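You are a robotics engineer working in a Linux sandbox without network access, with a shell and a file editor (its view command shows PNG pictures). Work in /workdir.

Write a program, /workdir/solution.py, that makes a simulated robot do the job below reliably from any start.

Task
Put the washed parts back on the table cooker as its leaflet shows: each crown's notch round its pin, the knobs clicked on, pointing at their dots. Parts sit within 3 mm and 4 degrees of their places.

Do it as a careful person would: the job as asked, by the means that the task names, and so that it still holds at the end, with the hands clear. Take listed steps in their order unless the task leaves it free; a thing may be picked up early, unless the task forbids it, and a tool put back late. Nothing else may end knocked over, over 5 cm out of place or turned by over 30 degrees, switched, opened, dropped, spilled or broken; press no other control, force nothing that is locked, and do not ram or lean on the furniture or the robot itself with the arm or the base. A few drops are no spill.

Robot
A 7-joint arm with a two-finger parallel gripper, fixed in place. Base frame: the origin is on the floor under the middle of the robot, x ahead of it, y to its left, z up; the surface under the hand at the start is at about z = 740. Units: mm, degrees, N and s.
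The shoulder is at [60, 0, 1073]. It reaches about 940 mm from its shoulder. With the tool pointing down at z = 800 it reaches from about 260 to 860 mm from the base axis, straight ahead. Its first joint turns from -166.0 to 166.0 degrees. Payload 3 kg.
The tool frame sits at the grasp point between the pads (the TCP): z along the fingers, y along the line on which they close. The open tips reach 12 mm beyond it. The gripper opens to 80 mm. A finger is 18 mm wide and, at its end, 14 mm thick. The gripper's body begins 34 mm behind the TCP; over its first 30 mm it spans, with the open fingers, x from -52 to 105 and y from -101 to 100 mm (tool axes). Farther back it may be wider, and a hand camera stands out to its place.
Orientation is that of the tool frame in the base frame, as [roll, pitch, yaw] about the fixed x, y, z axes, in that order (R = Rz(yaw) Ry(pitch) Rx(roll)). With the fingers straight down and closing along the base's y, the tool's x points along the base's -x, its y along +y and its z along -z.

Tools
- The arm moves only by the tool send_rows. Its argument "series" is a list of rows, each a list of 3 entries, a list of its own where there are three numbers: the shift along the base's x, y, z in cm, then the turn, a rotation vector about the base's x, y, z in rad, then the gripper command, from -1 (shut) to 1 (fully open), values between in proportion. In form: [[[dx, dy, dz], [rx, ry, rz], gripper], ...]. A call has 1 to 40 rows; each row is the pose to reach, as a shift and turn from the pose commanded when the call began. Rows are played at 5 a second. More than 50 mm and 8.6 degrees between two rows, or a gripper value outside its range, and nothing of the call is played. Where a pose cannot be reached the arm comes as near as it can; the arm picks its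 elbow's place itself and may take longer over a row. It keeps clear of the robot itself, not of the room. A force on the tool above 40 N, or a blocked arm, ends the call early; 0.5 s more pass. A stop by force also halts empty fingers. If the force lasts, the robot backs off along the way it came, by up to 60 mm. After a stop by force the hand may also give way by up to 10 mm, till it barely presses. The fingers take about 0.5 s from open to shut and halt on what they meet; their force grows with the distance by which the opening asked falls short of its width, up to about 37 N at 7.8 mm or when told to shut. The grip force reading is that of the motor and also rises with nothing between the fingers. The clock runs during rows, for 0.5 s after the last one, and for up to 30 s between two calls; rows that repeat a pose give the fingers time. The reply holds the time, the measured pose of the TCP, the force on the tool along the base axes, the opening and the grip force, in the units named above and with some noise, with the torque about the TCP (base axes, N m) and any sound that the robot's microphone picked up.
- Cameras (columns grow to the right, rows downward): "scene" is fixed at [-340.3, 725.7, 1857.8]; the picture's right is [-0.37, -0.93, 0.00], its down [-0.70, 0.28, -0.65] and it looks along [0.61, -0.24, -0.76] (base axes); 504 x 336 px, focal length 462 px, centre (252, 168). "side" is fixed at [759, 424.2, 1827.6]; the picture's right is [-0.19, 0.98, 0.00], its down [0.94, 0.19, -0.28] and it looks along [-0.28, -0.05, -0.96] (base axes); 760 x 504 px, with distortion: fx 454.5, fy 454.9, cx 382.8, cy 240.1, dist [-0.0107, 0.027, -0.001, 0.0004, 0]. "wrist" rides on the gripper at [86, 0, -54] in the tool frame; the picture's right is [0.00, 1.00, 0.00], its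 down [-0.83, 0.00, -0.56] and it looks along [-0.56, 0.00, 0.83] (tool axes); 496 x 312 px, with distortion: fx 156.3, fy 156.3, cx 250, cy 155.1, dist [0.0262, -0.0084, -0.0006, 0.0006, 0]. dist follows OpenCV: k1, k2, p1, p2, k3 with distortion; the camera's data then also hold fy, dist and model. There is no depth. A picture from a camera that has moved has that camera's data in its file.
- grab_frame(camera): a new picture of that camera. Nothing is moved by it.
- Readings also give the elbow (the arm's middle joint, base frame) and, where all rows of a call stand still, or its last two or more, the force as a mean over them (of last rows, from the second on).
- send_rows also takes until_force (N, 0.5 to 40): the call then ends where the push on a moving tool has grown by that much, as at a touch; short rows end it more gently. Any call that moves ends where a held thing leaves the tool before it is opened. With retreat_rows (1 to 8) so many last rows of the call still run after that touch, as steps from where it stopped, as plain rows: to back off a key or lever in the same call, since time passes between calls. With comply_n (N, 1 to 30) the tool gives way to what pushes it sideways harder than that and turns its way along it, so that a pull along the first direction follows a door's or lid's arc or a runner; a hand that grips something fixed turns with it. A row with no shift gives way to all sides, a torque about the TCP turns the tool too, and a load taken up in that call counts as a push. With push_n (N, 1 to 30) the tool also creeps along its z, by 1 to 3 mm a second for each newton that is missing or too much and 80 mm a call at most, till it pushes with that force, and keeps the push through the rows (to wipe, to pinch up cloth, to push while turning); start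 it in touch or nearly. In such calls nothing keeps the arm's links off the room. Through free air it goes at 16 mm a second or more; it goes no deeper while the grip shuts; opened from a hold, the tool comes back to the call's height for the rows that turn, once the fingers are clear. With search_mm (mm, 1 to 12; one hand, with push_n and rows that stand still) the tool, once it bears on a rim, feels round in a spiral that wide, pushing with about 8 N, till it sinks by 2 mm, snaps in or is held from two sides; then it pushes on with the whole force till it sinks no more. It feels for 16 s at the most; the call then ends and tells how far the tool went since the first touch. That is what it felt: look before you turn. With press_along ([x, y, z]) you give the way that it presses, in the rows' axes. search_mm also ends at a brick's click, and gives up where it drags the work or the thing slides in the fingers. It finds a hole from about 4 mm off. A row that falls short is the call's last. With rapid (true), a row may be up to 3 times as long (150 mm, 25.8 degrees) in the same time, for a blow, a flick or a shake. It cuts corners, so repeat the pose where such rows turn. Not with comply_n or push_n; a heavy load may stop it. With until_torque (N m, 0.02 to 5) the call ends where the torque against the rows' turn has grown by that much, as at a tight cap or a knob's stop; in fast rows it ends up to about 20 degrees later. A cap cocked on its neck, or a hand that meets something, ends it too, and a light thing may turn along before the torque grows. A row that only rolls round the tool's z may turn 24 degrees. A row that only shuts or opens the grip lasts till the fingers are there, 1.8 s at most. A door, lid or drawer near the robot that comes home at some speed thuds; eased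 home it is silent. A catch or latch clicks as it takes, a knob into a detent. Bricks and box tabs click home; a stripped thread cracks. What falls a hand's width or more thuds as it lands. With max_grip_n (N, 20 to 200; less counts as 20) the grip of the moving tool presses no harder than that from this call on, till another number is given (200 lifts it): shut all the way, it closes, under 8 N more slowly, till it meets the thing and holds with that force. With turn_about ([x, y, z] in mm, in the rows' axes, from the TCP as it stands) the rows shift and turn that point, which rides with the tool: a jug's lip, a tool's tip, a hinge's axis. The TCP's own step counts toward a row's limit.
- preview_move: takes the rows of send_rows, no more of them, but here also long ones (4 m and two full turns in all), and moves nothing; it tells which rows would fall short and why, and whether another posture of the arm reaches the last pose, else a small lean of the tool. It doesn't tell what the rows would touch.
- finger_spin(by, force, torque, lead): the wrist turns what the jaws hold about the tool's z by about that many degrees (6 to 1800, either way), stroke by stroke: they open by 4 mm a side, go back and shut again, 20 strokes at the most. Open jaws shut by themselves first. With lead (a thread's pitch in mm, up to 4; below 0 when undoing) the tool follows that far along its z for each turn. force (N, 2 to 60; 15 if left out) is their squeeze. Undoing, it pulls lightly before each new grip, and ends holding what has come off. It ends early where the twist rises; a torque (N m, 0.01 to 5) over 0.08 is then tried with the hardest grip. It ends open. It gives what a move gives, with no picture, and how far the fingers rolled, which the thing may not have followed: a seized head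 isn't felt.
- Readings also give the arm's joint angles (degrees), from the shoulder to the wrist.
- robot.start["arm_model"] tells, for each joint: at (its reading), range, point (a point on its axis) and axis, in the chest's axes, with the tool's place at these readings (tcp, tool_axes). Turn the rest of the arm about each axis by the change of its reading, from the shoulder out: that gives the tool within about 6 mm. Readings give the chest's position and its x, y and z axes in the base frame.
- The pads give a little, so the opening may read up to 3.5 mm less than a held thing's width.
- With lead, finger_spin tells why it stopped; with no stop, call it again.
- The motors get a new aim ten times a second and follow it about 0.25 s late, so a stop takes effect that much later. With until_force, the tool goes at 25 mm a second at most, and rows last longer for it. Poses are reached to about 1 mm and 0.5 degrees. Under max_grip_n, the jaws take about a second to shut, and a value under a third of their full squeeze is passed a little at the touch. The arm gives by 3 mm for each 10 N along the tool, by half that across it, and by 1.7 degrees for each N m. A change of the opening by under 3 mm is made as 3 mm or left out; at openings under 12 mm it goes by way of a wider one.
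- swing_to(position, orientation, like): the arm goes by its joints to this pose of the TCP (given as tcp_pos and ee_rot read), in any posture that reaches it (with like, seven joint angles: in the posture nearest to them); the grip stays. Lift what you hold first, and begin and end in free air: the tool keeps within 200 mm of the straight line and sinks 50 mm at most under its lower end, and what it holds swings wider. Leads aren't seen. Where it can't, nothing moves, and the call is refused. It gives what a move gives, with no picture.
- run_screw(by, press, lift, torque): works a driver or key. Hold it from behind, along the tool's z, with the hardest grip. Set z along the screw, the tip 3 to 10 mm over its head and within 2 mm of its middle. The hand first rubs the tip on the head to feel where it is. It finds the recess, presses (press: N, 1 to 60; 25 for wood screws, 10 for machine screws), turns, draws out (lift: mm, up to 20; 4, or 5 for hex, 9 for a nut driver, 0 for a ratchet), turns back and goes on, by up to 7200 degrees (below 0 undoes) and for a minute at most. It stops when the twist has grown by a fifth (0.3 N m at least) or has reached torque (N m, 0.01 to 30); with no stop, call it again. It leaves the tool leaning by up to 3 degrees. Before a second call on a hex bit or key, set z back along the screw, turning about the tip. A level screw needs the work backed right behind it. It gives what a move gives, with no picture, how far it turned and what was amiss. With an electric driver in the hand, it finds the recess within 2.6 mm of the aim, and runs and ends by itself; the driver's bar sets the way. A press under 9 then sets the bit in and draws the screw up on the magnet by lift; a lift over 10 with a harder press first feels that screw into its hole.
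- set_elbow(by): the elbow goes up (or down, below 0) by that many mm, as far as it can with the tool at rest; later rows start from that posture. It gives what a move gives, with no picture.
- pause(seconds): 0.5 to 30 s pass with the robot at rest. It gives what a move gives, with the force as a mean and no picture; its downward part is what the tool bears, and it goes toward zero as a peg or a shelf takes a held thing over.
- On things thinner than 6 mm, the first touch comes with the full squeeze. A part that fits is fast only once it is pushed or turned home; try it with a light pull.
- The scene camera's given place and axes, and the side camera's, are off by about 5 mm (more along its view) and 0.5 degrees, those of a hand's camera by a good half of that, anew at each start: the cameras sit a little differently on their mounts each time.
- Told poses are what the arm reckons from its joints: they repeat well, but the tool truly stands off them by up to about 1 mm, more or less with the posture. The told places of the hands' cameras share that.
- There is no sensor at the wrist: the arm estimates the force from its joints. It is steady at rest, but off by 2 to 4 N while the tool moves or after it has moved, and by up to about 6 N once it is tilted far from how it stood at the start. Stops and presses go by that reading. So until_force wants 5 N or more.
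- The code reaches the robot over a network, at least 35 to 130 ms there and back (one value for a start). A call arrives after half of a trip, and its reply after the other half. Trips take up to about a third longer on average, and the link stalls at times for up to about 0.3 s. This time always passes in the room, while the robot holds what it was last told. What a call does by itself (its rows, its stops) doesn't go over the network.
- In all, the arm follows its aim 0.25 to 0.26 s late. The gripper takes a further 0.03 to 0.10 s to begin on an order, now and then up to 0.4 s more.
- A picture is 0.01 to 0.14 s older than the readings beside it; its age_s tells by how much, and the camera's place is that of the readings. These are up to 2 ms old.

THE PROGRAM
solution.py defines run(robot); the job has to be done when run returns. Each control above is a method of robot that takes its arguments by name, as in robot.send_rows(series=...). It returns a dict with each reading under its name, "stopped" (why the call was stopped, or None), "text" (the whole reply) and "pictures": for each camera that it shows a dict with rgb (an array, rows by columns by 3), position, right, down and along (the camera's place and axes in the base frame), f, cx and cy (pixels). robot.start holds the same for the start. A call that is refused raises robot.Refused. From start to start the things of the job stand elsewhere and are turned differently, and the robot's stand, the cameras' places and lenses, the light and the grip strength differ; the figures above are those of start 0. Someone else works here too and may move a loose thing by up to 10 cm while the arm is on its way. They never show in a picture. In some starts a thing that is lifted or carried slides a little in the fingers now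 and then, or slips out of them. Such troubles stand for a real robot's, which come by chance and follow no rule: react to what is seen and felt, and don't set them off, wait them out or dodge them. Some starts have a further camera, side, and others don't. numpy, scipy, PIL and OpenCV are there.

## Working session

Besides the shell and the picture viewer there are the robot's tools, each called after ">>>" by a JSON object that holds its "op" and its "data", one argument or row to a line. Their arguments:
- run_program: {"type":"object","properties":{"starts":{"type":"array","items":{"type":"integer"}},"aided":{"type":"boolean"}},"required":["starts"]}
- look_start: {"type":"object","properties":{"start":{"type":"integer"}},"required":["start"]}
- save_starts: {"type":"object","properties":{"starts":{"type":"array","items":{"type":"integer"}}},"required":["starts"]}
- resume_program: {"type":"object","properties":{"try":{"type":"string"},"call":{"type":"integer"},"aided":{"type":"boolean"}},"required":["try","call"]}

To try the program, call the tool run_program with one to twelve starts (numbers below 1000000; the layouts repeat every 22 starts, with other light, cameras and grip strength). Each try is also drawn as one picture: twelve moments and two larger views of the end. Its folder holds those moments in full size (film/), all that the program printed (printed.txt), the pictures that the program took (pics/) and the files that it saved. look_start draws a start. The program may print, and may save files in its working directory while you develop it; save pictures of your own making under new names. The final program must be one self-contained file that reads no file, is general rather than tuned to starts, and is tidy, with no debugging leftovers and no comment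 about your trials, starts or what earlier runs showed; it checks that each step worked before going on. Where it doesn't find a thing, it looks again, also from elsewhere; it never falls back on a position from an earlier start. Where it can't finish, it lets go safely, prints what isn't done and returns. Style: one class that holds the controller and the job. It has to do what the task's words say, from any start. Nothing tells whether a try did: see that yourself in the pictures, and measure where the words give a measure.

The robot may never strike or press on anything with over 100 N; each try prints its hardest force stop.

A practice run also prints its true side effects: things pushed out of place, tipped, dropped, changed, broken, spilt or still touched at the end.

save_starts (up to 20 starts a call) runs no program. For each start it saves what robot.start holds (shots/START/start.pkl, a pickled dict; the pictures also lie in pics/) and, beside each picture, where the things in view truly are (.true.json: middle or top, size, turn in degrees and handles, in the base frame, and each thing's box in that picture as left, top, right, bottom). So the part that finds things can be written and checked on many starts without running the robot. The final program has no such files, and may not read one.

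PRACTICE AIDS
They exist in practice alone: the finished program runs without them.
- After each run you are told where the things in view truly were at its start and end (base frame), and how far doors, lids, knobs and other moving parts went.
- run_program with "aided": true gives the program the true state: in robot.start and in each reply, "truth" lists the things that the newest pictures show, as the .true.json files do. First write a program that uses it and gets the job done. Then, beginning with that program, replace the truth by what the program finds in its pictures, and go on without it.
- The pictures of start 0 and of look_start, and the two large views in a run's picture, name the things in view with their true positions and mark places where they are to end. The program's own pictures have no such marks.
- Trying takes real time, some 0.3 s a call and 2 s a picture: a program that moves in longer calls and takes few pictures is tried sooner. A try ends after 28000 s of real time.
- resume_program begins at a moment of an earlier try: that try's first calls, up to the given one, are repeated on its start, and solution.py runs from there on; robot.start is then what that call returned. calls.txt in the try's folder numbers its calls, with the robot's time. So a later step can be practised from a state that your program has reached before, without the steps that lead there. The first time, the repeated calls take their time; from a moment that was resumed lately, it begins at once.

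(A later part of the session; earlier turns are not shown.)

View /workdir/runs/007_start21/film.png

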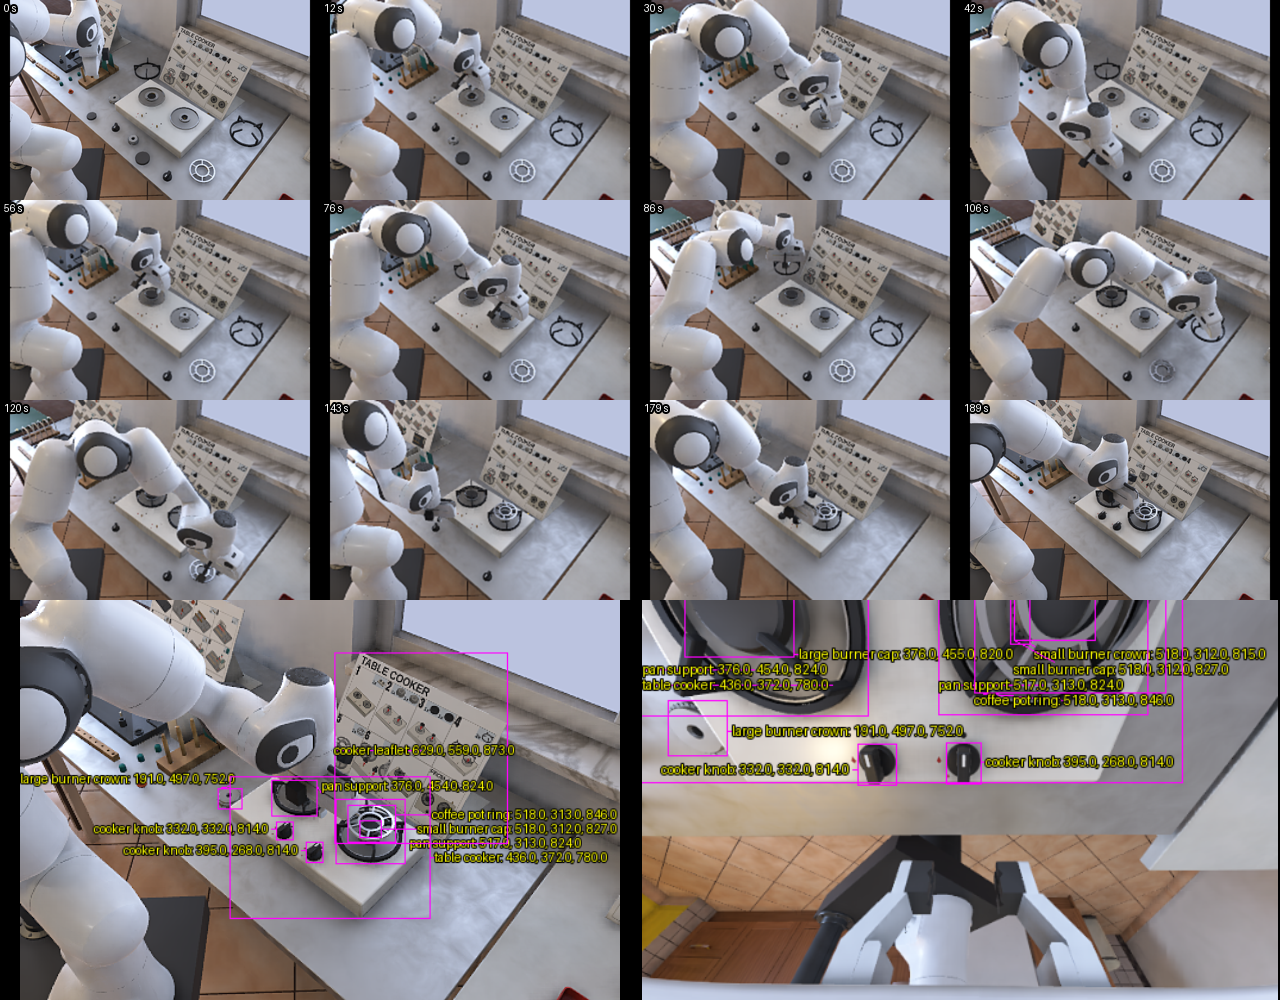

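```bash
cd /workdir; cat dev/core.py
```

```text
from types import SimpleNamespace

import cv2
import numpy as np
from scipy.ndimage import maximum_filter
from scipy.spatial.transform import Rotation

# ---------------------------------------------------------------- poses (4 x 4, mm and degrees)


def frame(x=0.0, y=0.0, z=0.0, yaw=0.0, pitch=0.0, roll=0.0):
    pose = np.eye(4)
    pose[:3, :3] = Rotation.from_euler("xyz", [roll, pitch, yaw], degrees=True).as_matrix()
    pose[:3, 3] = x, y, z
    return pose


def twist(step):
    """The pose given by a shift and a rotation vector."""
    pose = np.eye(4)
    pose[:3, :3] = cv2.Rodrigues(np.radians(step[3:6]))[0]
    pose[:3, 3] = step[:3]
    return pose


def untwist(pose):
    return np.r_[pose[:3, 3], Rotation.from_matrix(pose[:3, :3]).as_rotvec(degrees=True)]


inverse = np.linalg.inv


def carry(pose, points):
    return points @ pose[:3, :3].T + pose[:3, 3]


def unit(vectors):
    return vectors / (np.linalg.norm(vectors, axis=-1, keepdims=True) + 1e-9)


def wrap(angle, period=360.0):
    return (angle + period / 2) % period - period / 2


def yaw_of(pose):
    return np.degrees(np.arctan2(pose[1, 0] - pose[0, 1], pose[0, 0] + pose[1, 1]))


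def tilt_of(pose):
    return np.degrees(np.arccos(np.clip(pose[2, 2], -1, 1)))


# ---------------------------------------------------------------- shapes: solids and their edges

OUTLINE, PAINT, CREASE, SLIT = range(4)
"""Edge kinds: a dark thing's outline, paint that is dark on the left, any step, a dark line."""


def tube(inner, outer, low, high, x=0.0, y=0.0):
    return SimpleNamespace(round=True, at=frame(x, y), inner=inner, outer=outer, low=low, high=high)


def block(xs, ys, zs, yaw=0.0):
    return SimpleNamespace(round=False, at=frame(yaw=yaw), box=np.array([xs, ys, zs], float).T)


def circle(kind, radius, z, x=0.0, y=0.0, spacing=2.0):
    """Rows of point, direction and kind along a level circle."""
    angle = np.linspace(0, 2 * np.pi, max(12, int(2 * np.pi * radius / spacing)), endpoint=False)
    cos, sin, one = np.cos(angle), np.sin(angle), np.ones_like(angle)
    return np.c_[x + radius * cos, y + radius * sin, z * one, -sin, cos, 0 * one, kind * one]


def path(kind, *corners, at=np.eye(4), spacing=2.0):
    """Rows of point, direction and kind along straight stretches from corner to corner."""
    corners, rows = carry(at, np.array(corners, float)), []
    for a, b in zip(corners, corners[1:]):
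        count = max(1, int(np.linalg.norm(b - a) / spacing))
        rows += [np.r_[a + (b - a) * (k + 0.5) / count, unit(b - a), kind] for k in range(count)]
    return np.array(rows)


def outlines(solids, spacing=2.0):
    edges = []
    for s in solids:
        if s.round:
            edges += [circle(OUTLINE, r, z, *s.at[:2, 3], spacing)
                      for r in (s.inner, s.outer) if r for z in (s.low, s.high)]
            continue
        (x0, y0, z0), (x1, y1, z1) = s.box
        round_trip = [(x0, y0), (x1, y0), (x1, y1), (x0, y1), (x0, y0)]
        edges += [path(OUTLINE, *[(*c, z) for c in round_trip], at=s.at, spacing=spacing) for z in (z0, z1)]
        edges += [path(OUTLINE, (*c, z0), (*c, z1), at=s.at, spacing=spacing) for c in round_trip[1:]]
    return edges


def blocked(solids, eye, points, reach=1.0, margin=0.0):
    """Which rays from the eye meet a solid within `reach` times the way to their point."""
    hit = np.zeros(len(points), bool)
    for s in solids:
        origin = (eye - s.at[:3, 3]) @ s.at[:3, :3]
        way = (points - eye) @ s.at[:3, :3]
        way[np.abs(way) < 1e-9] = 1e-9
        if s.round:
            ends = (np.array([[s.low - margin], [s.high + margin]]) - origin[2]) / way[:, 2]
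            near, far = np.maximum(ends.min(0), 0), np.minimum(ends.max(0), reach)
            closest = np.clip(-(way[:, :2] @ origin[:2]) / (way[:, :2] ** 2).sum(1), near, far)
            r = np.linalg.norm(origin[:2] + np.array([closest, near, far])[..., None] * way[:, :2], axis=2)
            hit |= (near < far) & (r[0] < s.outer + margin) & (r[1:].max(0) > s.inner - margin)
        else:
            ends = (s.box + [[-margin], [margin]] - origin)[:, None] / way
            hit |= np.maximum(ends.min(0).max(1), 0) < np.minimum(ends.max(0).min(1), reach)
    return hit


# ---------------------------------------------------------------- pictures


def make_view(picture):
    """A picture with its lens, its told pose and its brightness gradient."""
    rgb = np.asarray(picture["rgb"], np.float32)
    grey = cv2.GaussianBlur(rgb.mean(2), (0, 0), 0.6)
    level = cv2.GaussianBlur(grey, (0, 0), 8) + 30
    slope = np.dstack([cv2.Scharr(grey, cv2.CV_32F, *d) / (32 * level) for d in ((1, 0), (0, 1))])
    told = np.eye(4)
    told[:3, :3] = Rotation.from_matrix(np.array([picture[k] for k in ("right", "down", "along")]).T).as_matrix()
    told[:3, 3] = picture["position"]
    return SimpleNamespace(
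        rgb=rgb, grey=grey, slope=slope, told=told, camera=told, tool=None, gap=0.0,
        grain=max(0.012, 2.5 * np.percentile(np.linalg.norm(slope, axis=2), 30)),
        focal=np.array([picture["f"], picture.get("fy", picture["f"])]),
        centre=np.array([picture["cx"], picture["cy"]]), dist=picture.get("dist", np.zeros(5)))


def project(view, points):
    """Pixels of points given in the camera's frame; what is behind it lands far outside."""
    flat = np.clip(points[..., :2] / np.maximum(points[..., 2:], 1e-3), -2.5, 2.5)
    x, y = flat[..., 0], flat[..., 1]
    k1, k2, p1, p2, k3 = view.dist
    r2 = np.minimum(x * x + y * y, 4.0)
    bulge = 1 + r2 * (k1 + r2 * (k2 + r2 * k3))
    bent = np.stack([x * bulge + 2 * p1 * x * y + p2 * (r2 + 2 * x * x),
                     y * bulge + 2 * p2 * x * y + p1 * (r2 + 2 * y * y)], -1)
    return bent * view.focal + view.centre


def inside(view, pixels, border=3):
    return np.all((pixels > border) & (pixels < np.array(view.grey.shape[::-1]) - 1 - border), -1)


def sample(image, pixels):
    return cv2.remap(image, pixels.astype(np.float32), None, cv2.INTER_LINEAR)


def visible_edges(shape, view, seen_as, screens=()):
    """The shape's edge points that show in a view, with the picture's normal from dark to light.

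    `seen_as` is the shape's pose in the camera's frame, `screens` are (solids, such a pose).
    """
    eye = inverse(seen_as)[:3, 3]
    points, ways, kinds = shape.edges[:, :3], shape.edges[:, 3:6], shape.edges[:, 6]
    left = np.cross(ways, unit(points - eye))
    keep = (np.linalg.norm(left, axis=1) > 0.3) & inside(view, project(view, carry(seen_as, points)))
    points, ways, kinds, left = points[keep], ways[keep], kinds[keep], unit(left[keep])
    on_left = blocked(shape.solids, eye, points + 0.15 * left, 9.0)
    on_right = blocked(shape.solids, eye, points - 0.15 * left, 9.0)
    keep = np.where(kinds == OUTLINE, on_left != on_right, ~blocked(shape.solids, eye, points, 1.0, -0.3))
    for solids, pose in screens:
        back = inverse(pose)
        keep &= ~blocked(solids, back[:3, 3], carry(back @ seen_as, points), 1.0, 0.7)
    side = np.where((kinds == OUTLINE) & on_right, -1.0, 1.0)[keep]
    points, ways = points[keep], ways[keep]
    pixels = project(view, carry(seen_as, points))
    along = unit(project(view, carry(seen_as, points + 0.1 * ways)) - pixels)
    return SimpleNamespace(points=points, kinds=kinds[keep], pixels=pixels,
                           normals=along[:, ::-1] * [-1, 1] * side[:, None])


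def edge_strength(view, edges, pixels):
    """How strongly each edge point shows at each of its candidate pixels, in units of the grain."""
    normals, kinds = edges.normals[:, None], edges.kinds[:, None]
    slope = sample(view.slope, pixels)
    across = slope[..., 0] * normals[..., 0] + slope[..., 1] * normals[..., 1]
    along = slope[..., 0] * normals[..., 1] - slope[..., 1] * normals[..., 0]
    strength = np.where(kinds == CREASE, np.abs(across), across)
    slits = edges.kinds == SLIT
    if slits.any():
        n = normals[slits]
        rise, fall = ((sample(view.slope, pixels[slits] + s * n) * s * n).sum(-1) for s in (1, -1))
        strength[slits] = (rise + fall) / 2 - np.abs(rise - fall) / 4
    return strength / view.grain, np.abs(along) / view.grain


def edge_support(view, edges, pixels):
    """From 0 to 1: how far the picture bears out each edge point at each of its candidate pixels."""
    strength, askew = edge_strength(view, edges, pixels)
    clear = np.maximum(strength - askew, 0)
    return clear ** 2 / (clear ** 2 + 1.5)


def edge_offsets(view, edges, reach):
    """Per edge point, the way in pixels along its normal to the picture's edge, and a weight."""
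    steps = np.arange(-reach - 0.5, reach + 0.6, 0.5)
    strength, askew = edge_strength(view, edges, edges.pixels[:, None] + steps[:, None] * edges.normals[:, None])
    middle = strength[:, 1:-1]
    peak = (middle >= strength[:, :-2]) & (middle > strength[:, 2:])
    clear = np.maximum(middle - askew[:, 1:-1], 0) * peak
    best = np.argmax(np.sqrt(clear) * np.exp(-0.7 * (steps[1:-1] / reach) ** 2), axis=1)
    rows = np.arange(len(best))
    near = np.clip(best[:, None] + [-1, 1, 3], 0, len(steps) - 1)
    before, at, after = strength[rows[:, None], near].T
    shift = np.clip(0.5 * (before - after) / np.minimum(before - 2 * at + after, -1e-6), -0.5, 0.5)
    clear = clear[rows, best]
    return steps[best + 1] + shift, clear ** 2 / (clear ** 2 + 1.5)


def align(sightings, poses_for, spread, reaches=(4, 2.5, 1.5, 1.5)):
    """Finds the unknowns that lay the shapes' edges on those in the pictures.

    `sightings` are (shape, view, screens); `poses_for(unknowns)` gives each shape's pose in its
    camera's frame; `spread` is how far each unknown may be from zero. Returns the unknowns and,
    per sighting, each visible edge point's agreement from 0 to 1.
    """
    spread = np.asarray(spread, float)
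    x = np.zeros(len(spread))

    def misses(unknowns, tracks):
        return np.concatenate([((project(view, carry(pose, e.points)) - e.pixels) * e.normals).sum(1) - offsets
                               for (view, e, offsets, _), pose in zip(tracks, poses_for(unknowns))])

    for reach in reaches:
        tracks = []
        for (shape, view, screens), pose in zip(sightings, poses_for(x)):
            edges = visible_edges(shape, view, pose, screens)
            found = edge_offsets(view, edges, reach) if len(edges.points) else (np.zeros(0), np.zeros(0))
            tracks.append((view, edges, *found))
        trust = np.concatenate([t[3] for t in tracks])
        miss = misses(x, tracks)
        rate = np.array([(misses(x + 0.01 * d, tracks) - miss) / 0.01 for d in np.eye(len(x))]).T
        step = np.zeros(len(x))
        for width in reach * np.array([0.8, 0.6, 0.45, 0.3, 0.3]):
            weighted = rate.T * trust / (1 + ((miss + rate @ step) / width) ** 2) ** 2
            step = -np.linalg.solve(weighted @ rate + np.diag(spread ** -2), weighted @ miss + x / spread ** 2)
        x = x + step
    agreement = trust * np.exp(-((miss + rate @ step) / 0.9) ** 2)
    return x, np.split(agreement, np.cumsum([len(t[3]) for t in tracks])[:-1])
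```

```bash
cd /workdir; cat dev/shapes.py; cat dev/dbg.py; cat dev/e2.py
```

```text
# ---------------------------------------------------------------- the cooker, its parts and the hand
# A part's origin is the middle of its underside. The cooker's is on its top, midway between the
# burners, with y towards the back. Every part is in its place when it is not turned against the cooker.


def shape_of(solids, edges, **facts):
    return SimpleNamespace(solids=solids, edges=np.vstack(edges), **facts)


def crown_shape(radius, top, ports, pitch):
    solids = [tube(6.2, radius - 0.5, 6, 17.7), tube(7.9, top - 0.6, 17, 24.4), tube(6.2, radius - 10, 0, 6)]
    edges = [circle(PAINT, 5.9, 21.6, spacing=1.5), circle(CREASE, 7.6, 25, spacing=1.5),
             circle(CREASE, top, 23.6), circle(CREASE, radius, 6, spacing=4)]
    for k in range(ports):
        edges.append(path(SLIT, (radius, 0, 13), (radius, 0, 18), (radius - 3.2, 0, 19.3),
                          at=frame(yaw=90 + (k - (ports - 1) / 2) * pitch), spacing=1.5))
    return shape_of(solids, edges, kind="crown", radius=radius, height=25, period=360)


def cap_shape(radius):
    solids = [tube(0, radius, 0, 7.8), tube(0, radius - 1.9, 5, 10)]
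    return shape_of(solids, outlines(solids), kind="cap", radius=radius, height=10, period=0)


def support_shape():
    solids = [tube(65.1, 71.9, 0, 8.2)]
    for yaw in range(45, 360, 90):
        solids += [block((29.5, 73.5), (-2.6, 2.6), (35.5, 43.4), yaw), block((66, 73.5), (-2.6, 2.6), (5, 36), yaw)]
    return shape_of(solids, outlines(solids, 3), kind="support", radius=73, height=44, period=90)


def ring_shape():
    solids = [tube(23, 28.1, 0, 12), tube(45, 50, 6, 12)]
    edges = [circle(CREASE, r, z, spacing=2.5) for r in (23, 28.1, 45, 50) for z in ((12,) if r < 40 else (6, 12))]
    for yaw in range(0, 360, 60):
        solids.append(block((27, 46), (-1.75, 1.75), (6, 12), yaw))
        edges += [path(CREASE, (30, y, z), (43.5, y, z), at=frame(yaw=yaw)) for y in (-1.75, 1.75) for z in (6, 12)]
    return shape_of(solids, edges, kind="ring", radius=50, height=12, period=60)


def knob_shape():
    solids = [tube(0, 17.9, 0, 5.7), tube(0, 17, 3, 7.4), block((-5.55, 5.55), (-16.4, 16.4), (5, 23.3))]
    pointer = path(PAINT, (-1.55, 2.8, 24), (-1.55, 15.3, 24), (1.55, 15.3, 24), (1.55, 2.8, 24), (-1.55, 2.8, 24), spacing=0.8)
    return shape_of(solids, outlines(solids, 1.5) + [pointer], kind="knob", radius=18, height=24, period=360)


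def cooker_shape():
    solids, edges = [block((-200, 200), (-146, 90), (-62, 0))], []
    for x, bore, seat in ((-100, 20.3, 32), (100, 13.4, 25)):
        solids += [tube(bore, seat, 0, 7, x), tube(60.7, 62.5, 0, 7, x)]
        edges += [circle(PAINT, bore, 6.9, x), circle(CREASE, seat, 7.8, x), circle(CREASE, 60.7, 7, x, spacing=5)]
    for x in (-45, 45):
        solids.append(tube(0, 3, 0, 18, x, -118))
        edges += [circle(PAINT, 2.8, 0, x, -92, 0.8), circle(PAINT, 3, 0, x, -118, 1)]
        for dx, y, size in ((-26, -118.8, 1.0), (-17, -137.6, 0.7)):
            flame = size * np.array([(2.3, 0, 0), (0, 5, 0), (-2.3, 0, 0), (0, -3.2, 0), (2.3, 0, 0)])
            edges.append(path(PAINT, *flame, at=frame(x + dx, y), spacing=1.2))
    return shape_of(solids, edges, kind="cooker", period=360)


def finger_solids(gap):
    """Both fingers in the tool's frame: pad, shank and root."""
    return [block((-half, half), sorted(side * (gap / 2 + np.array(across))), along)
            for side in (1, -1)
            for half, across, along in ((9, (-1, 14), (-6, 12)), (10, (4, 21), (-22, -6)), (11, (2, 28), (-36, -22)))]


PALM = block((-32, 32), (-104, 104), (-100, -34))
DOWN = np.diag([-1.0, 1.0, -1.0, 1.0])
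MOUNT = np.array([[0, -0.8269, -0.5624, 86.4], [1, 0, 0, 0], [0, -0.5624, 0.8269, -54.6], [0, 0, 0, 1]])
COOKER = cooker_shape()
SUPPORT, KNOB = support_shape(), knob_shape()
STEPS = {
    "large crown": (crown_shape(30, 25.8, 27, 12.0), frame(-100, 0, 2)),
    "small crown": (crown_shape(22, 18.7, 25, 13.15), frame(100, 0, 2)),
    "large cap": (cap_shape(30), frame(-100, 0, 22)),
    "small cap": (cap_shape(23), frame(100, 0, 22)),
    "left pan support": (SUPPORT, frame(-100, 0, 0)),
    "right pan support": (SUPPORT, frame(100, 0, 0)),
    "coffee pot ring": (ring_shape(), frame(100, 0, 38)),
    "left knob": (KNOB, frame(-45, -118, 1)),
    "right knob": (KNOB, frame(45, -118, 1)),
}
"""The leaflet's order, with each part's shape and its place on the cooker."""


import pickle
np.set_printoptions(suppress=True,precision=2,linewidth=160)
def gam(im,g=.7,p=99.5): return (np.clip(im/max(1,np.percentile(im,p)),0,1)**g*255).astype(np.uint8)
def grid(ims,n):
    ims=list(ims)
    while len(ims)%n: ims.append(np.zeros_like(ims[0]))
    return np.vstack([np.hstack(ims[r:r+n]) for r in range(0,len(ims),n)])
def overlay(shape,v,A,screens,size=330,label='',pad=14):
    e=visible_edges(shape,v,A,screens)
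    if not len(e.points): return np.zeros((size,size,3),np.uint8)
    lo=e.pixels.min(0)-pad;hi=e.pixels.max(0)+pad;c=(lo+hi)/2;s=size/(hi-lo).max()
    M=np.array([[s,0,size/2-s*c[0]],[0,s,size/2-s*c[1]]])
    im=gam(np.maximum(cv2.warpAffine(v.rgb,M,(size,size),flags=cv2.INTER_CUBIC),0),.8)
    off,w=edge_offsets(v,e,1.5);a=w*np.exp(-(off/.9)**2)
    for p,k in zip(e.pixels@M[:,:2].T+M[:,2],a): cv2.circle(im,tuple(np.round(p*4).astype(int)),4,(0,255,0) if k>.4 else(255,0,0),-1,cv2.LINE_AA,2)
    im=np.ascontiguousarray(im[::-1,::-1]);cv2.putText(im,label,(3,14),0,.45,(0,0,0),3);cv2.putText(im,label,(3,14),0,.45,(255,255,0),1)
    return im
H=twist(np.array([-0.28,-0.65,3.38,-0.07,-0.3,-0.26]))
class X:
    def __init__(s,r): s.r=r;s.o=r.start;s.drift=np.zeros(3);s.gap=80;s.log=[];s.ims=[];s.shut=False
    def tool(s):
        T=frame(*(np.array(s.o['tcp_pos'])+s.drift),*s.o['ee_rot'][::-1]);return T
    def head(s,T):
        rad=np.degrees(np.arctan2(T[1,3],T[0,3]-60));return rad+45+wrap(yaw_of(T@DOWN)-rad-45)
    def go(s,*Ts,gap=None,step=40,hold=0,tag='',**kw):
        if gap is not None:s.gap=gap
        T0=A=s.tool();rows=[];h0=s.head(T0)
        for B in Ts:
            ha,hb=s.head(A),s.head(B);la,lb=(frame(yaw=-h)[:3,:3]@T[:3,:3]@DOWN[:3,:3] for h,T in((ha,A),(hb,B)))
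            la,lb=(Rotation.from_matrix(l).as_rotvec() for l in(la,lb))
            n=int(max(1,np.ceil(np.linalg.norm(B[:3,3]-A[:3,3])/step),np.ceil((abs(hb-ha)+np.degrees(np.linalg.norm(lb-la)))/8)))
            for k in range(1,n+1):
                t=k/n;h=ha+(hb-ha)*t;R=frame(yaw=h)[:3,:3]@Rotation.from_rotvec(la+(lb-la)*t).as_matrix()@DOWN[:3,:3]
                rv=Rotation.from_matrix(R@T0[:3,:3].T).as_rotvec()
                rows.append([((A[:3,3]+(B[:3,3]-A[:3,3])*t-T0[:3,3])/10).tolist(),rv.tolist(),s.gap/40-1])
            A=B
        rows+=rows[-1:]*hold
        if len(rows)>40:
            for B in Ts: s.go(B,step=step) if len(Ts)>1 else 1/0
            return s.o
        o=s.o=s.r.send_rows(series=rows,**kw)
        if tag or o['stopped']:print(tag,'t=%.0f'%o['time_s'],'err',untwist(inverse(B)@s.tool()),'z',round(s.tool()[2,3],1),'F',o.get('mean force',o['force']),'gap',o['finger_gap'],o['grip_force'],o['stopped'] or '',[ (k,o[k]) for k in o if 'sound' in k or 'hear' in k])
        return o
    def grip(s,gap,tag=''):
        s.gap=gap;o=s.o=s.r.send_rows(series=[[[0,0,0],[0,0,0],gap/40-1]]*2)
        if tag:print(tag,'F',o.get('mean force',o['force']),'gap',o['finger_gap'],o['grip_force'],o['stopped'])
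    def look(s,tag=''):
        c=dict(s.r.grab_frame(camera='wrist')['pictures']['wrist']);v=make_view(c);v.camera=v.told@H;v.tool=v.told@inverse(MOUNT);v.gap=s.o['finger_gap']
        s.drift=v.tool[:3,3]-s.o['tcp_pos'];c.update(tag=tag,gap=v.gap,tcp=s.o['tcp_pos'],rot=s.o['ee_rot']);s.log.append(c);return v
    def fit(s,sh,v,T,spread,tag,extra=()):
        scr=[(finger_solids(v.gap)+[PALM],inverse(v.camera)@v.tool)]+[(a,inverse(v.camera)@b) for a,b in extra]
        x,ag=align([(sh,v,scr)],lambda x:[inverse(v.camera)@T@twist(x)],spread,(6,4,2.5,1.5,1.5))
        T=T@twist(x);print('   fit',tag,x,'score %.2f'%ag[0].mean(),len(ag[0]))
        s.ims.append(overlay(sh,v,inverse(v.camera)@T,scr,label=tag));return T
def up(T,dz): return frame(z=dz)@T
def atz(T,z): return up(T,z-T[2,3])
def run(robot):
    s=X(robot);C=frame(445.28,382.6,802.3,-45.05);e=1e-3
    flat=[5,5,e,e,e,5];free=[3,3,3,5,5,5]
    jobs=[('large crown',frame(190,496.5,740.2,-23.5),frame(0,0,20,90),76,0),('small crown',frame(291,241.8,740.2,-17),frame(0,0,20,62),60,0),
      ('large cap',frame(330.4,155.8,740.2,-45),frame(0,0,13.5,90),76,0),('small cap',frame(89,396.5,740.2,-45),frame(0,0,13.5,90),62,0),
      ('left pan support',frame(354,727,740.2,132-180),frame(yaw=-45)@frame(40,0,46,180),30,0),('right pan support',frame(788.4,265,740.2,61.4-90),frame(yaw=-135)@frame(40,0,46,180,-12),30,0),
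      ('coffee pot ring',frame(563.3,86.1,740.2,81.3-120),frame(36,0,16,90),42,0),('left knob',frame(209,317.5,740.2,170),frame(0,0,26,90),34,0),('right knob',frame(426.5,69.4,740.2,139.4),frame(0,0,22,-90),34,0)]
    try:
      for nm,P,G,gap,_ in jobs:
        print('==',nm);sh,place=STEPS[nm];G=G@DOWN
        s.go(atz(s.tool(),max(s.tool()[2,3],870)),atz(P@G,870),up(P@G,45),gap=gap,hold=1)
        P=s.fit(sh,s.look(nm+' pre'),P,flat if sh.period else flat[:5]+[e],'pre')
        s.go(up(P@G,12),tag='near');s.go(P@G,until_force=10,step=5,tag='down')
        s.grip(0,'shut')
        v=s.look(nm+' shut');P=s.fit(sh,v,P,flat if sh.period else flat[:5]+[e],'shut');I=inverse(v.tool)@P
        D=C@place;T=D@inverse(I)
        s.go(up(s.tool(),30),step=10,hold=3,tag='lift')
        v=s.look(nm+' lift');s.fit(sh,v,v.tool@I,free if sh.period else free[:5]+[e],'lift')
        zc=max(885,T[2,3]+45)
        s.go(atz(s.tool(),zc),atz(T,zc),up(T,38 if sh is KNOB else 24),hold=1,step=30,tag='hover')
        v=s.look(nm+' hover');P=s.fit(sh,v,v.tool@I,free if sh.period else free[:5]+[e],'hover')
        C2=s.fit(COOKER,v,C,flat,'cooker',[(sh.solids,P)])
        if sh is SUPPORT: I=inverse(v.tool)@P;T=D@inverse(I)
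        s.go(up(T,21 if sh is KNOB else 12),tag='low');s.go(up(T,21 if sh is KNOB else 12),tag='low2')
        o=s.go(up(T,-6),until_force=8,step=3,tag='seat');print(o['text'].split('\n')[0:1],[l for l in o['text'].split('\n') if not l.startswith(('time','tcp','ee_','force','ft_','finger','grip','joint','elbow','chest'))])
        v=s.look(nm+' seat');P=s.fit(sh,v,v.tool@I,free if sh.period else free[:5]+[e],'seat');print('   vs place',untwist(inverse(D)@P),'by tool',untwist(inverse(D)@v.tool@I))
        if sh is KNOB:
            o=s.go(up(T,-12),until_force=25,step=3,tag='press');print([l for l in o['text'].split('\n') if not l.startswith(('time','tcp','ee_','force','ft_','finger','grip','joint','elbow','chest'))],list(o))
            v=s.look(nm+' seat2');P=s.fit(sh,v,v.tool@I,free,'seat2');print('   vs place',untwist(inverse(D)@P),'by tool',untwist(inverse(D)@v.tool@I))
        s.grip(gap-4);s.go(up(s.tool(),40),step=15,hold=1)
        v=s.look(nm+' after');P=s.fit(sh,v,P,free if sh.period else free[:5]+[e],'after');print('   vs place',untwist(inverse(D)@P))
      s.go(atz(s.tool(),950))
    finally:
        pickle.dump(s.log,open('log.pkl','wb'));cv2.imwrite('ov.png',grid(s.ims,7)[:,:,::-1])
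```

```bash
cd /workdir; cat dev/geo.py; ls runs shots v; cat shots/0/pics/000_scene.true.json | head -c 3000
```

```text
import numpy as np, cv2, json, pickle
from scipy.spatial.transform import Rotation as Rot
def camK(c):
    return np.array([[c['f'],0,c['cx']],[0,c.get('fy',c['f']),c['cy']],[0,0,1.]]), np.array(c.get('dist',[0,0,0,0,0]),float)
def camR(c): 
    return np.array([c['right'],c['down'],c['along']],float)
def ray(c,uv):
    K,d=camK(c)
    p=cv2.undistortPoints(np.array(uv,float).reshape(-1,1,2),K,d).reshape(-1,2)
    r=np.c_[p,np.ones(len(p))]@camR(c)
    return r/np.linalg.norm(r,axis=1,keepdims=True)
def proj(c,P):
    K,d=camK(c)
    P=np.asarray(P,float); sh=P.shape[:-1]
    q=(P.reshape(-1,3)-c['position'])@camR(c).T
    x=q[:,0]/q[:,2]; y=q[:,1]/q[:,2]; r2=x*x+y*y
    k=1+d[0]*r2+d[1]*r2*r2+d[4]*r2**3
    xd=x*k+2*d[2]*x*y+d[3]*(r2+2*x*x); yd=y*k+d[2]*(r2+2*y*y)+2*d[3]*x*y
    return np.stack([K[0,0]*xd+K[0,2],K[1,1]*yd+K[1,2]],-1).reshape(sh+(2,))
def onz(c,uv,z):
    r=ray(c,uv); o=np.array(c['position'])
    return o+r*((z-o[2])/r[:,2:3])
def tri(cs,uvs):
    A=np.zeros((3,3));b=np.zeros(3)
    for c,uv in zip(cs,uvs):
        r=ray(c,uv)[0]; M=np.eye(3)-np.outer(r,r); A+=M; b+=M@np.array(c['position'])
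    return np.linalg.solve(A,b)
def load(p):
    p=p[:-4] if p.endswith('.png') else p
    c=json.load(open(p+'.json')); c['rgb']=cv2.imread(p+'.png')[:,:,::-1].copy()
    for k in ['position','right','down','along']: c[k]=np.array(c[k],float)
    return c
def ortho(c,o,ex,ey,w,h,s=1.0,interp=cv2.INTER_CUBIC):
    """w,h in mm about the centre o; s px per mm; ex right, ey down"""
    u=(np.arange(int(w*s))-(int(w*s)-1)/2)/s; v=(np.arange(int(h*s))-(int(h*s)-1)/2)/s
    U,V=np.meshgrid(u,v)
    P=np.array(o,float)+U[...,None]*np.array(ex,float)+V[...,None]*np.array(ey,float)
    uv=proj(c,P).astype(np.float32)
    return cv2.remap(c['rgb'],uv[...,0],uv[...,1],interp)
def save(p,im): cv2.imwrite(p,im[:,:,::-1] if im.ndim==3 else im)
def grid(ims,n):
    h=max(i.shape[0] for i in ims); w=max(i.shape[1] for i in ims)
    ims=[np.pad(i if i.ndim==3 else np.dstack([i]*3),((0,h-i.shape[0]),(0,w-i.shape[1]),(0,0))) for i in ims]
    while len(ims)%n: ims.append(np.zeros_like(ims[0]))
    return np.vstack([np.hstack(ims[r:r+n]) for r in range(0,len(ims),n)])
def virt(c,P,size=90,n=450,up=(0,0,1)):
    """a virtual view centred on P, size mm across"""
    a=np.array(P,float)-c['position'];a/=np.linalg.norm(a)
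    if abs(a[2])>.97: up=(.7071,.7071,0)
    r=np.cross(a,up);r/=np.linalg.norm(r);d=np.cross(a,r)
    return ortho(c,P,r,d,size,size,n/size)
def gam(im,g=.7,p=99.5): return (np.clip(im/np.percentile(im,p),0,1)**g*255).astype(np.uint8)
np.set_printoptions(suppress=True,precision=2,linewidth=160)
def fix(c,h):
    c=dict(c);R=camR(c);c['position']=c['position']+R.T@h[:3];R=Rot.from_rotvec(np.radians(h[3:6])).as_matrix()@R
    c['right'],c['down'],c['along']=R;return c
def samp(im,uv):
    sh=uv.shape[:-1];uv=uv.reshape(-1,uv.shape[-2],2).astype(np.float32)
    return cv2.remap(im,uv[...,0],uv[...,1],cv2.INTER_CUBIC).reshape(sh)
runs:
003_start19
004_start21
005_start21
006_start21
007_start21

shots:
0
1
10
11
12
13
14
15
16
17
18
19
2
20
21
3
4
5
6
7
8
9

v:
a.png
b.png
scene0.png
scene1.png
side0.png
side1.png
wrist0.png
wrist1.png
{"time_s": 0.0, "things": [{"name": "large burner crown", "centre": [268.0, 581.0, 752.0], "size": [60.0, 58.0, 25.0], "yaw": -44.0, "tilt": 0, "foot_top_z": [740.0, 765.0], "box": [210, 256, 233, 278]}, {"name": "large burner cap", "centre": [481.0, 241.0, 745.0], "size": [60.0, 60.0, 10.0], "yaw": -13.0, "tilt": 0, "foot_top_z": [740.0, 750.0], "box": [292, 170, 312, 186]}, {"name": "pan support", "centre": [432.0, 749.0, 762.0], "size": [141.0, 141.0, 44.0], "yaw": -126.0, "tilt": 0, "foot_top_z": [740.0, 784.0], "box": [118, 213, 172, 263]}, {"name": "small burner crown", "centre": [406.0, 319.0, 752.0], "size": [44.0, 44.0, 25.0], "yaw": -169.0, "tilt": 0, "foot_top_z": [740.0, 765.0], "box": [282, 194, 297, 208]}, {"name": "small burner cap", "centre": [262.0, 434.0, 745.0], "size": [46.0, 46.0, 10.0], "yaw": 140.0, "tilt": 0, "foot_top_z": [740.0, 750.0], "box": [264, 246, 281, 262]}, {"name": "pan support", "centre": [829.0, 251.0, 762.0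], "size": [141.0, 141.0, 44.0], "yaw": 138.0, "tilt": 0, "foot_top_z": [740.0, 784.0], "box": [238, 89, 277, 124]}, {"name": "coffee pot ring", "centre": [708.0, 131.0, 746.0], "size": [98.0, 98.0, 12.0], "yaw": 119.0, "tilt": 0, "foot_top_z": [740.0, 752.0], "box": [289, 112, 317, 132]}, {"name": "cooker knob", "centre": [333.0, 411.0, 752.0], "size": [35.0, 35.0, 24.0], "yaw": -162.0, "tilt": 0, "foot_top_z": [740.0, 764.0], "box": [264, 223, 277, 237]}, {"name": "cooker knob", "centre": [567.0, 190.0, 752.0], "size": [35.0, 35.0, 24.0], "yaw": -164.0, "tilt": 0, "foot_top_z": [740.0, 764.0], "box": [299, 148, 310, 160]}, {"name": "table cooker", "centre": [577.0, 443.0, 780.0], "size": [400.0, 264.0, 80.0], "yaw": -45.0, "tilt": 0, "foot_top_z": [740.0, 820.0], "box": [168, 113, 293, 234]}]}
```

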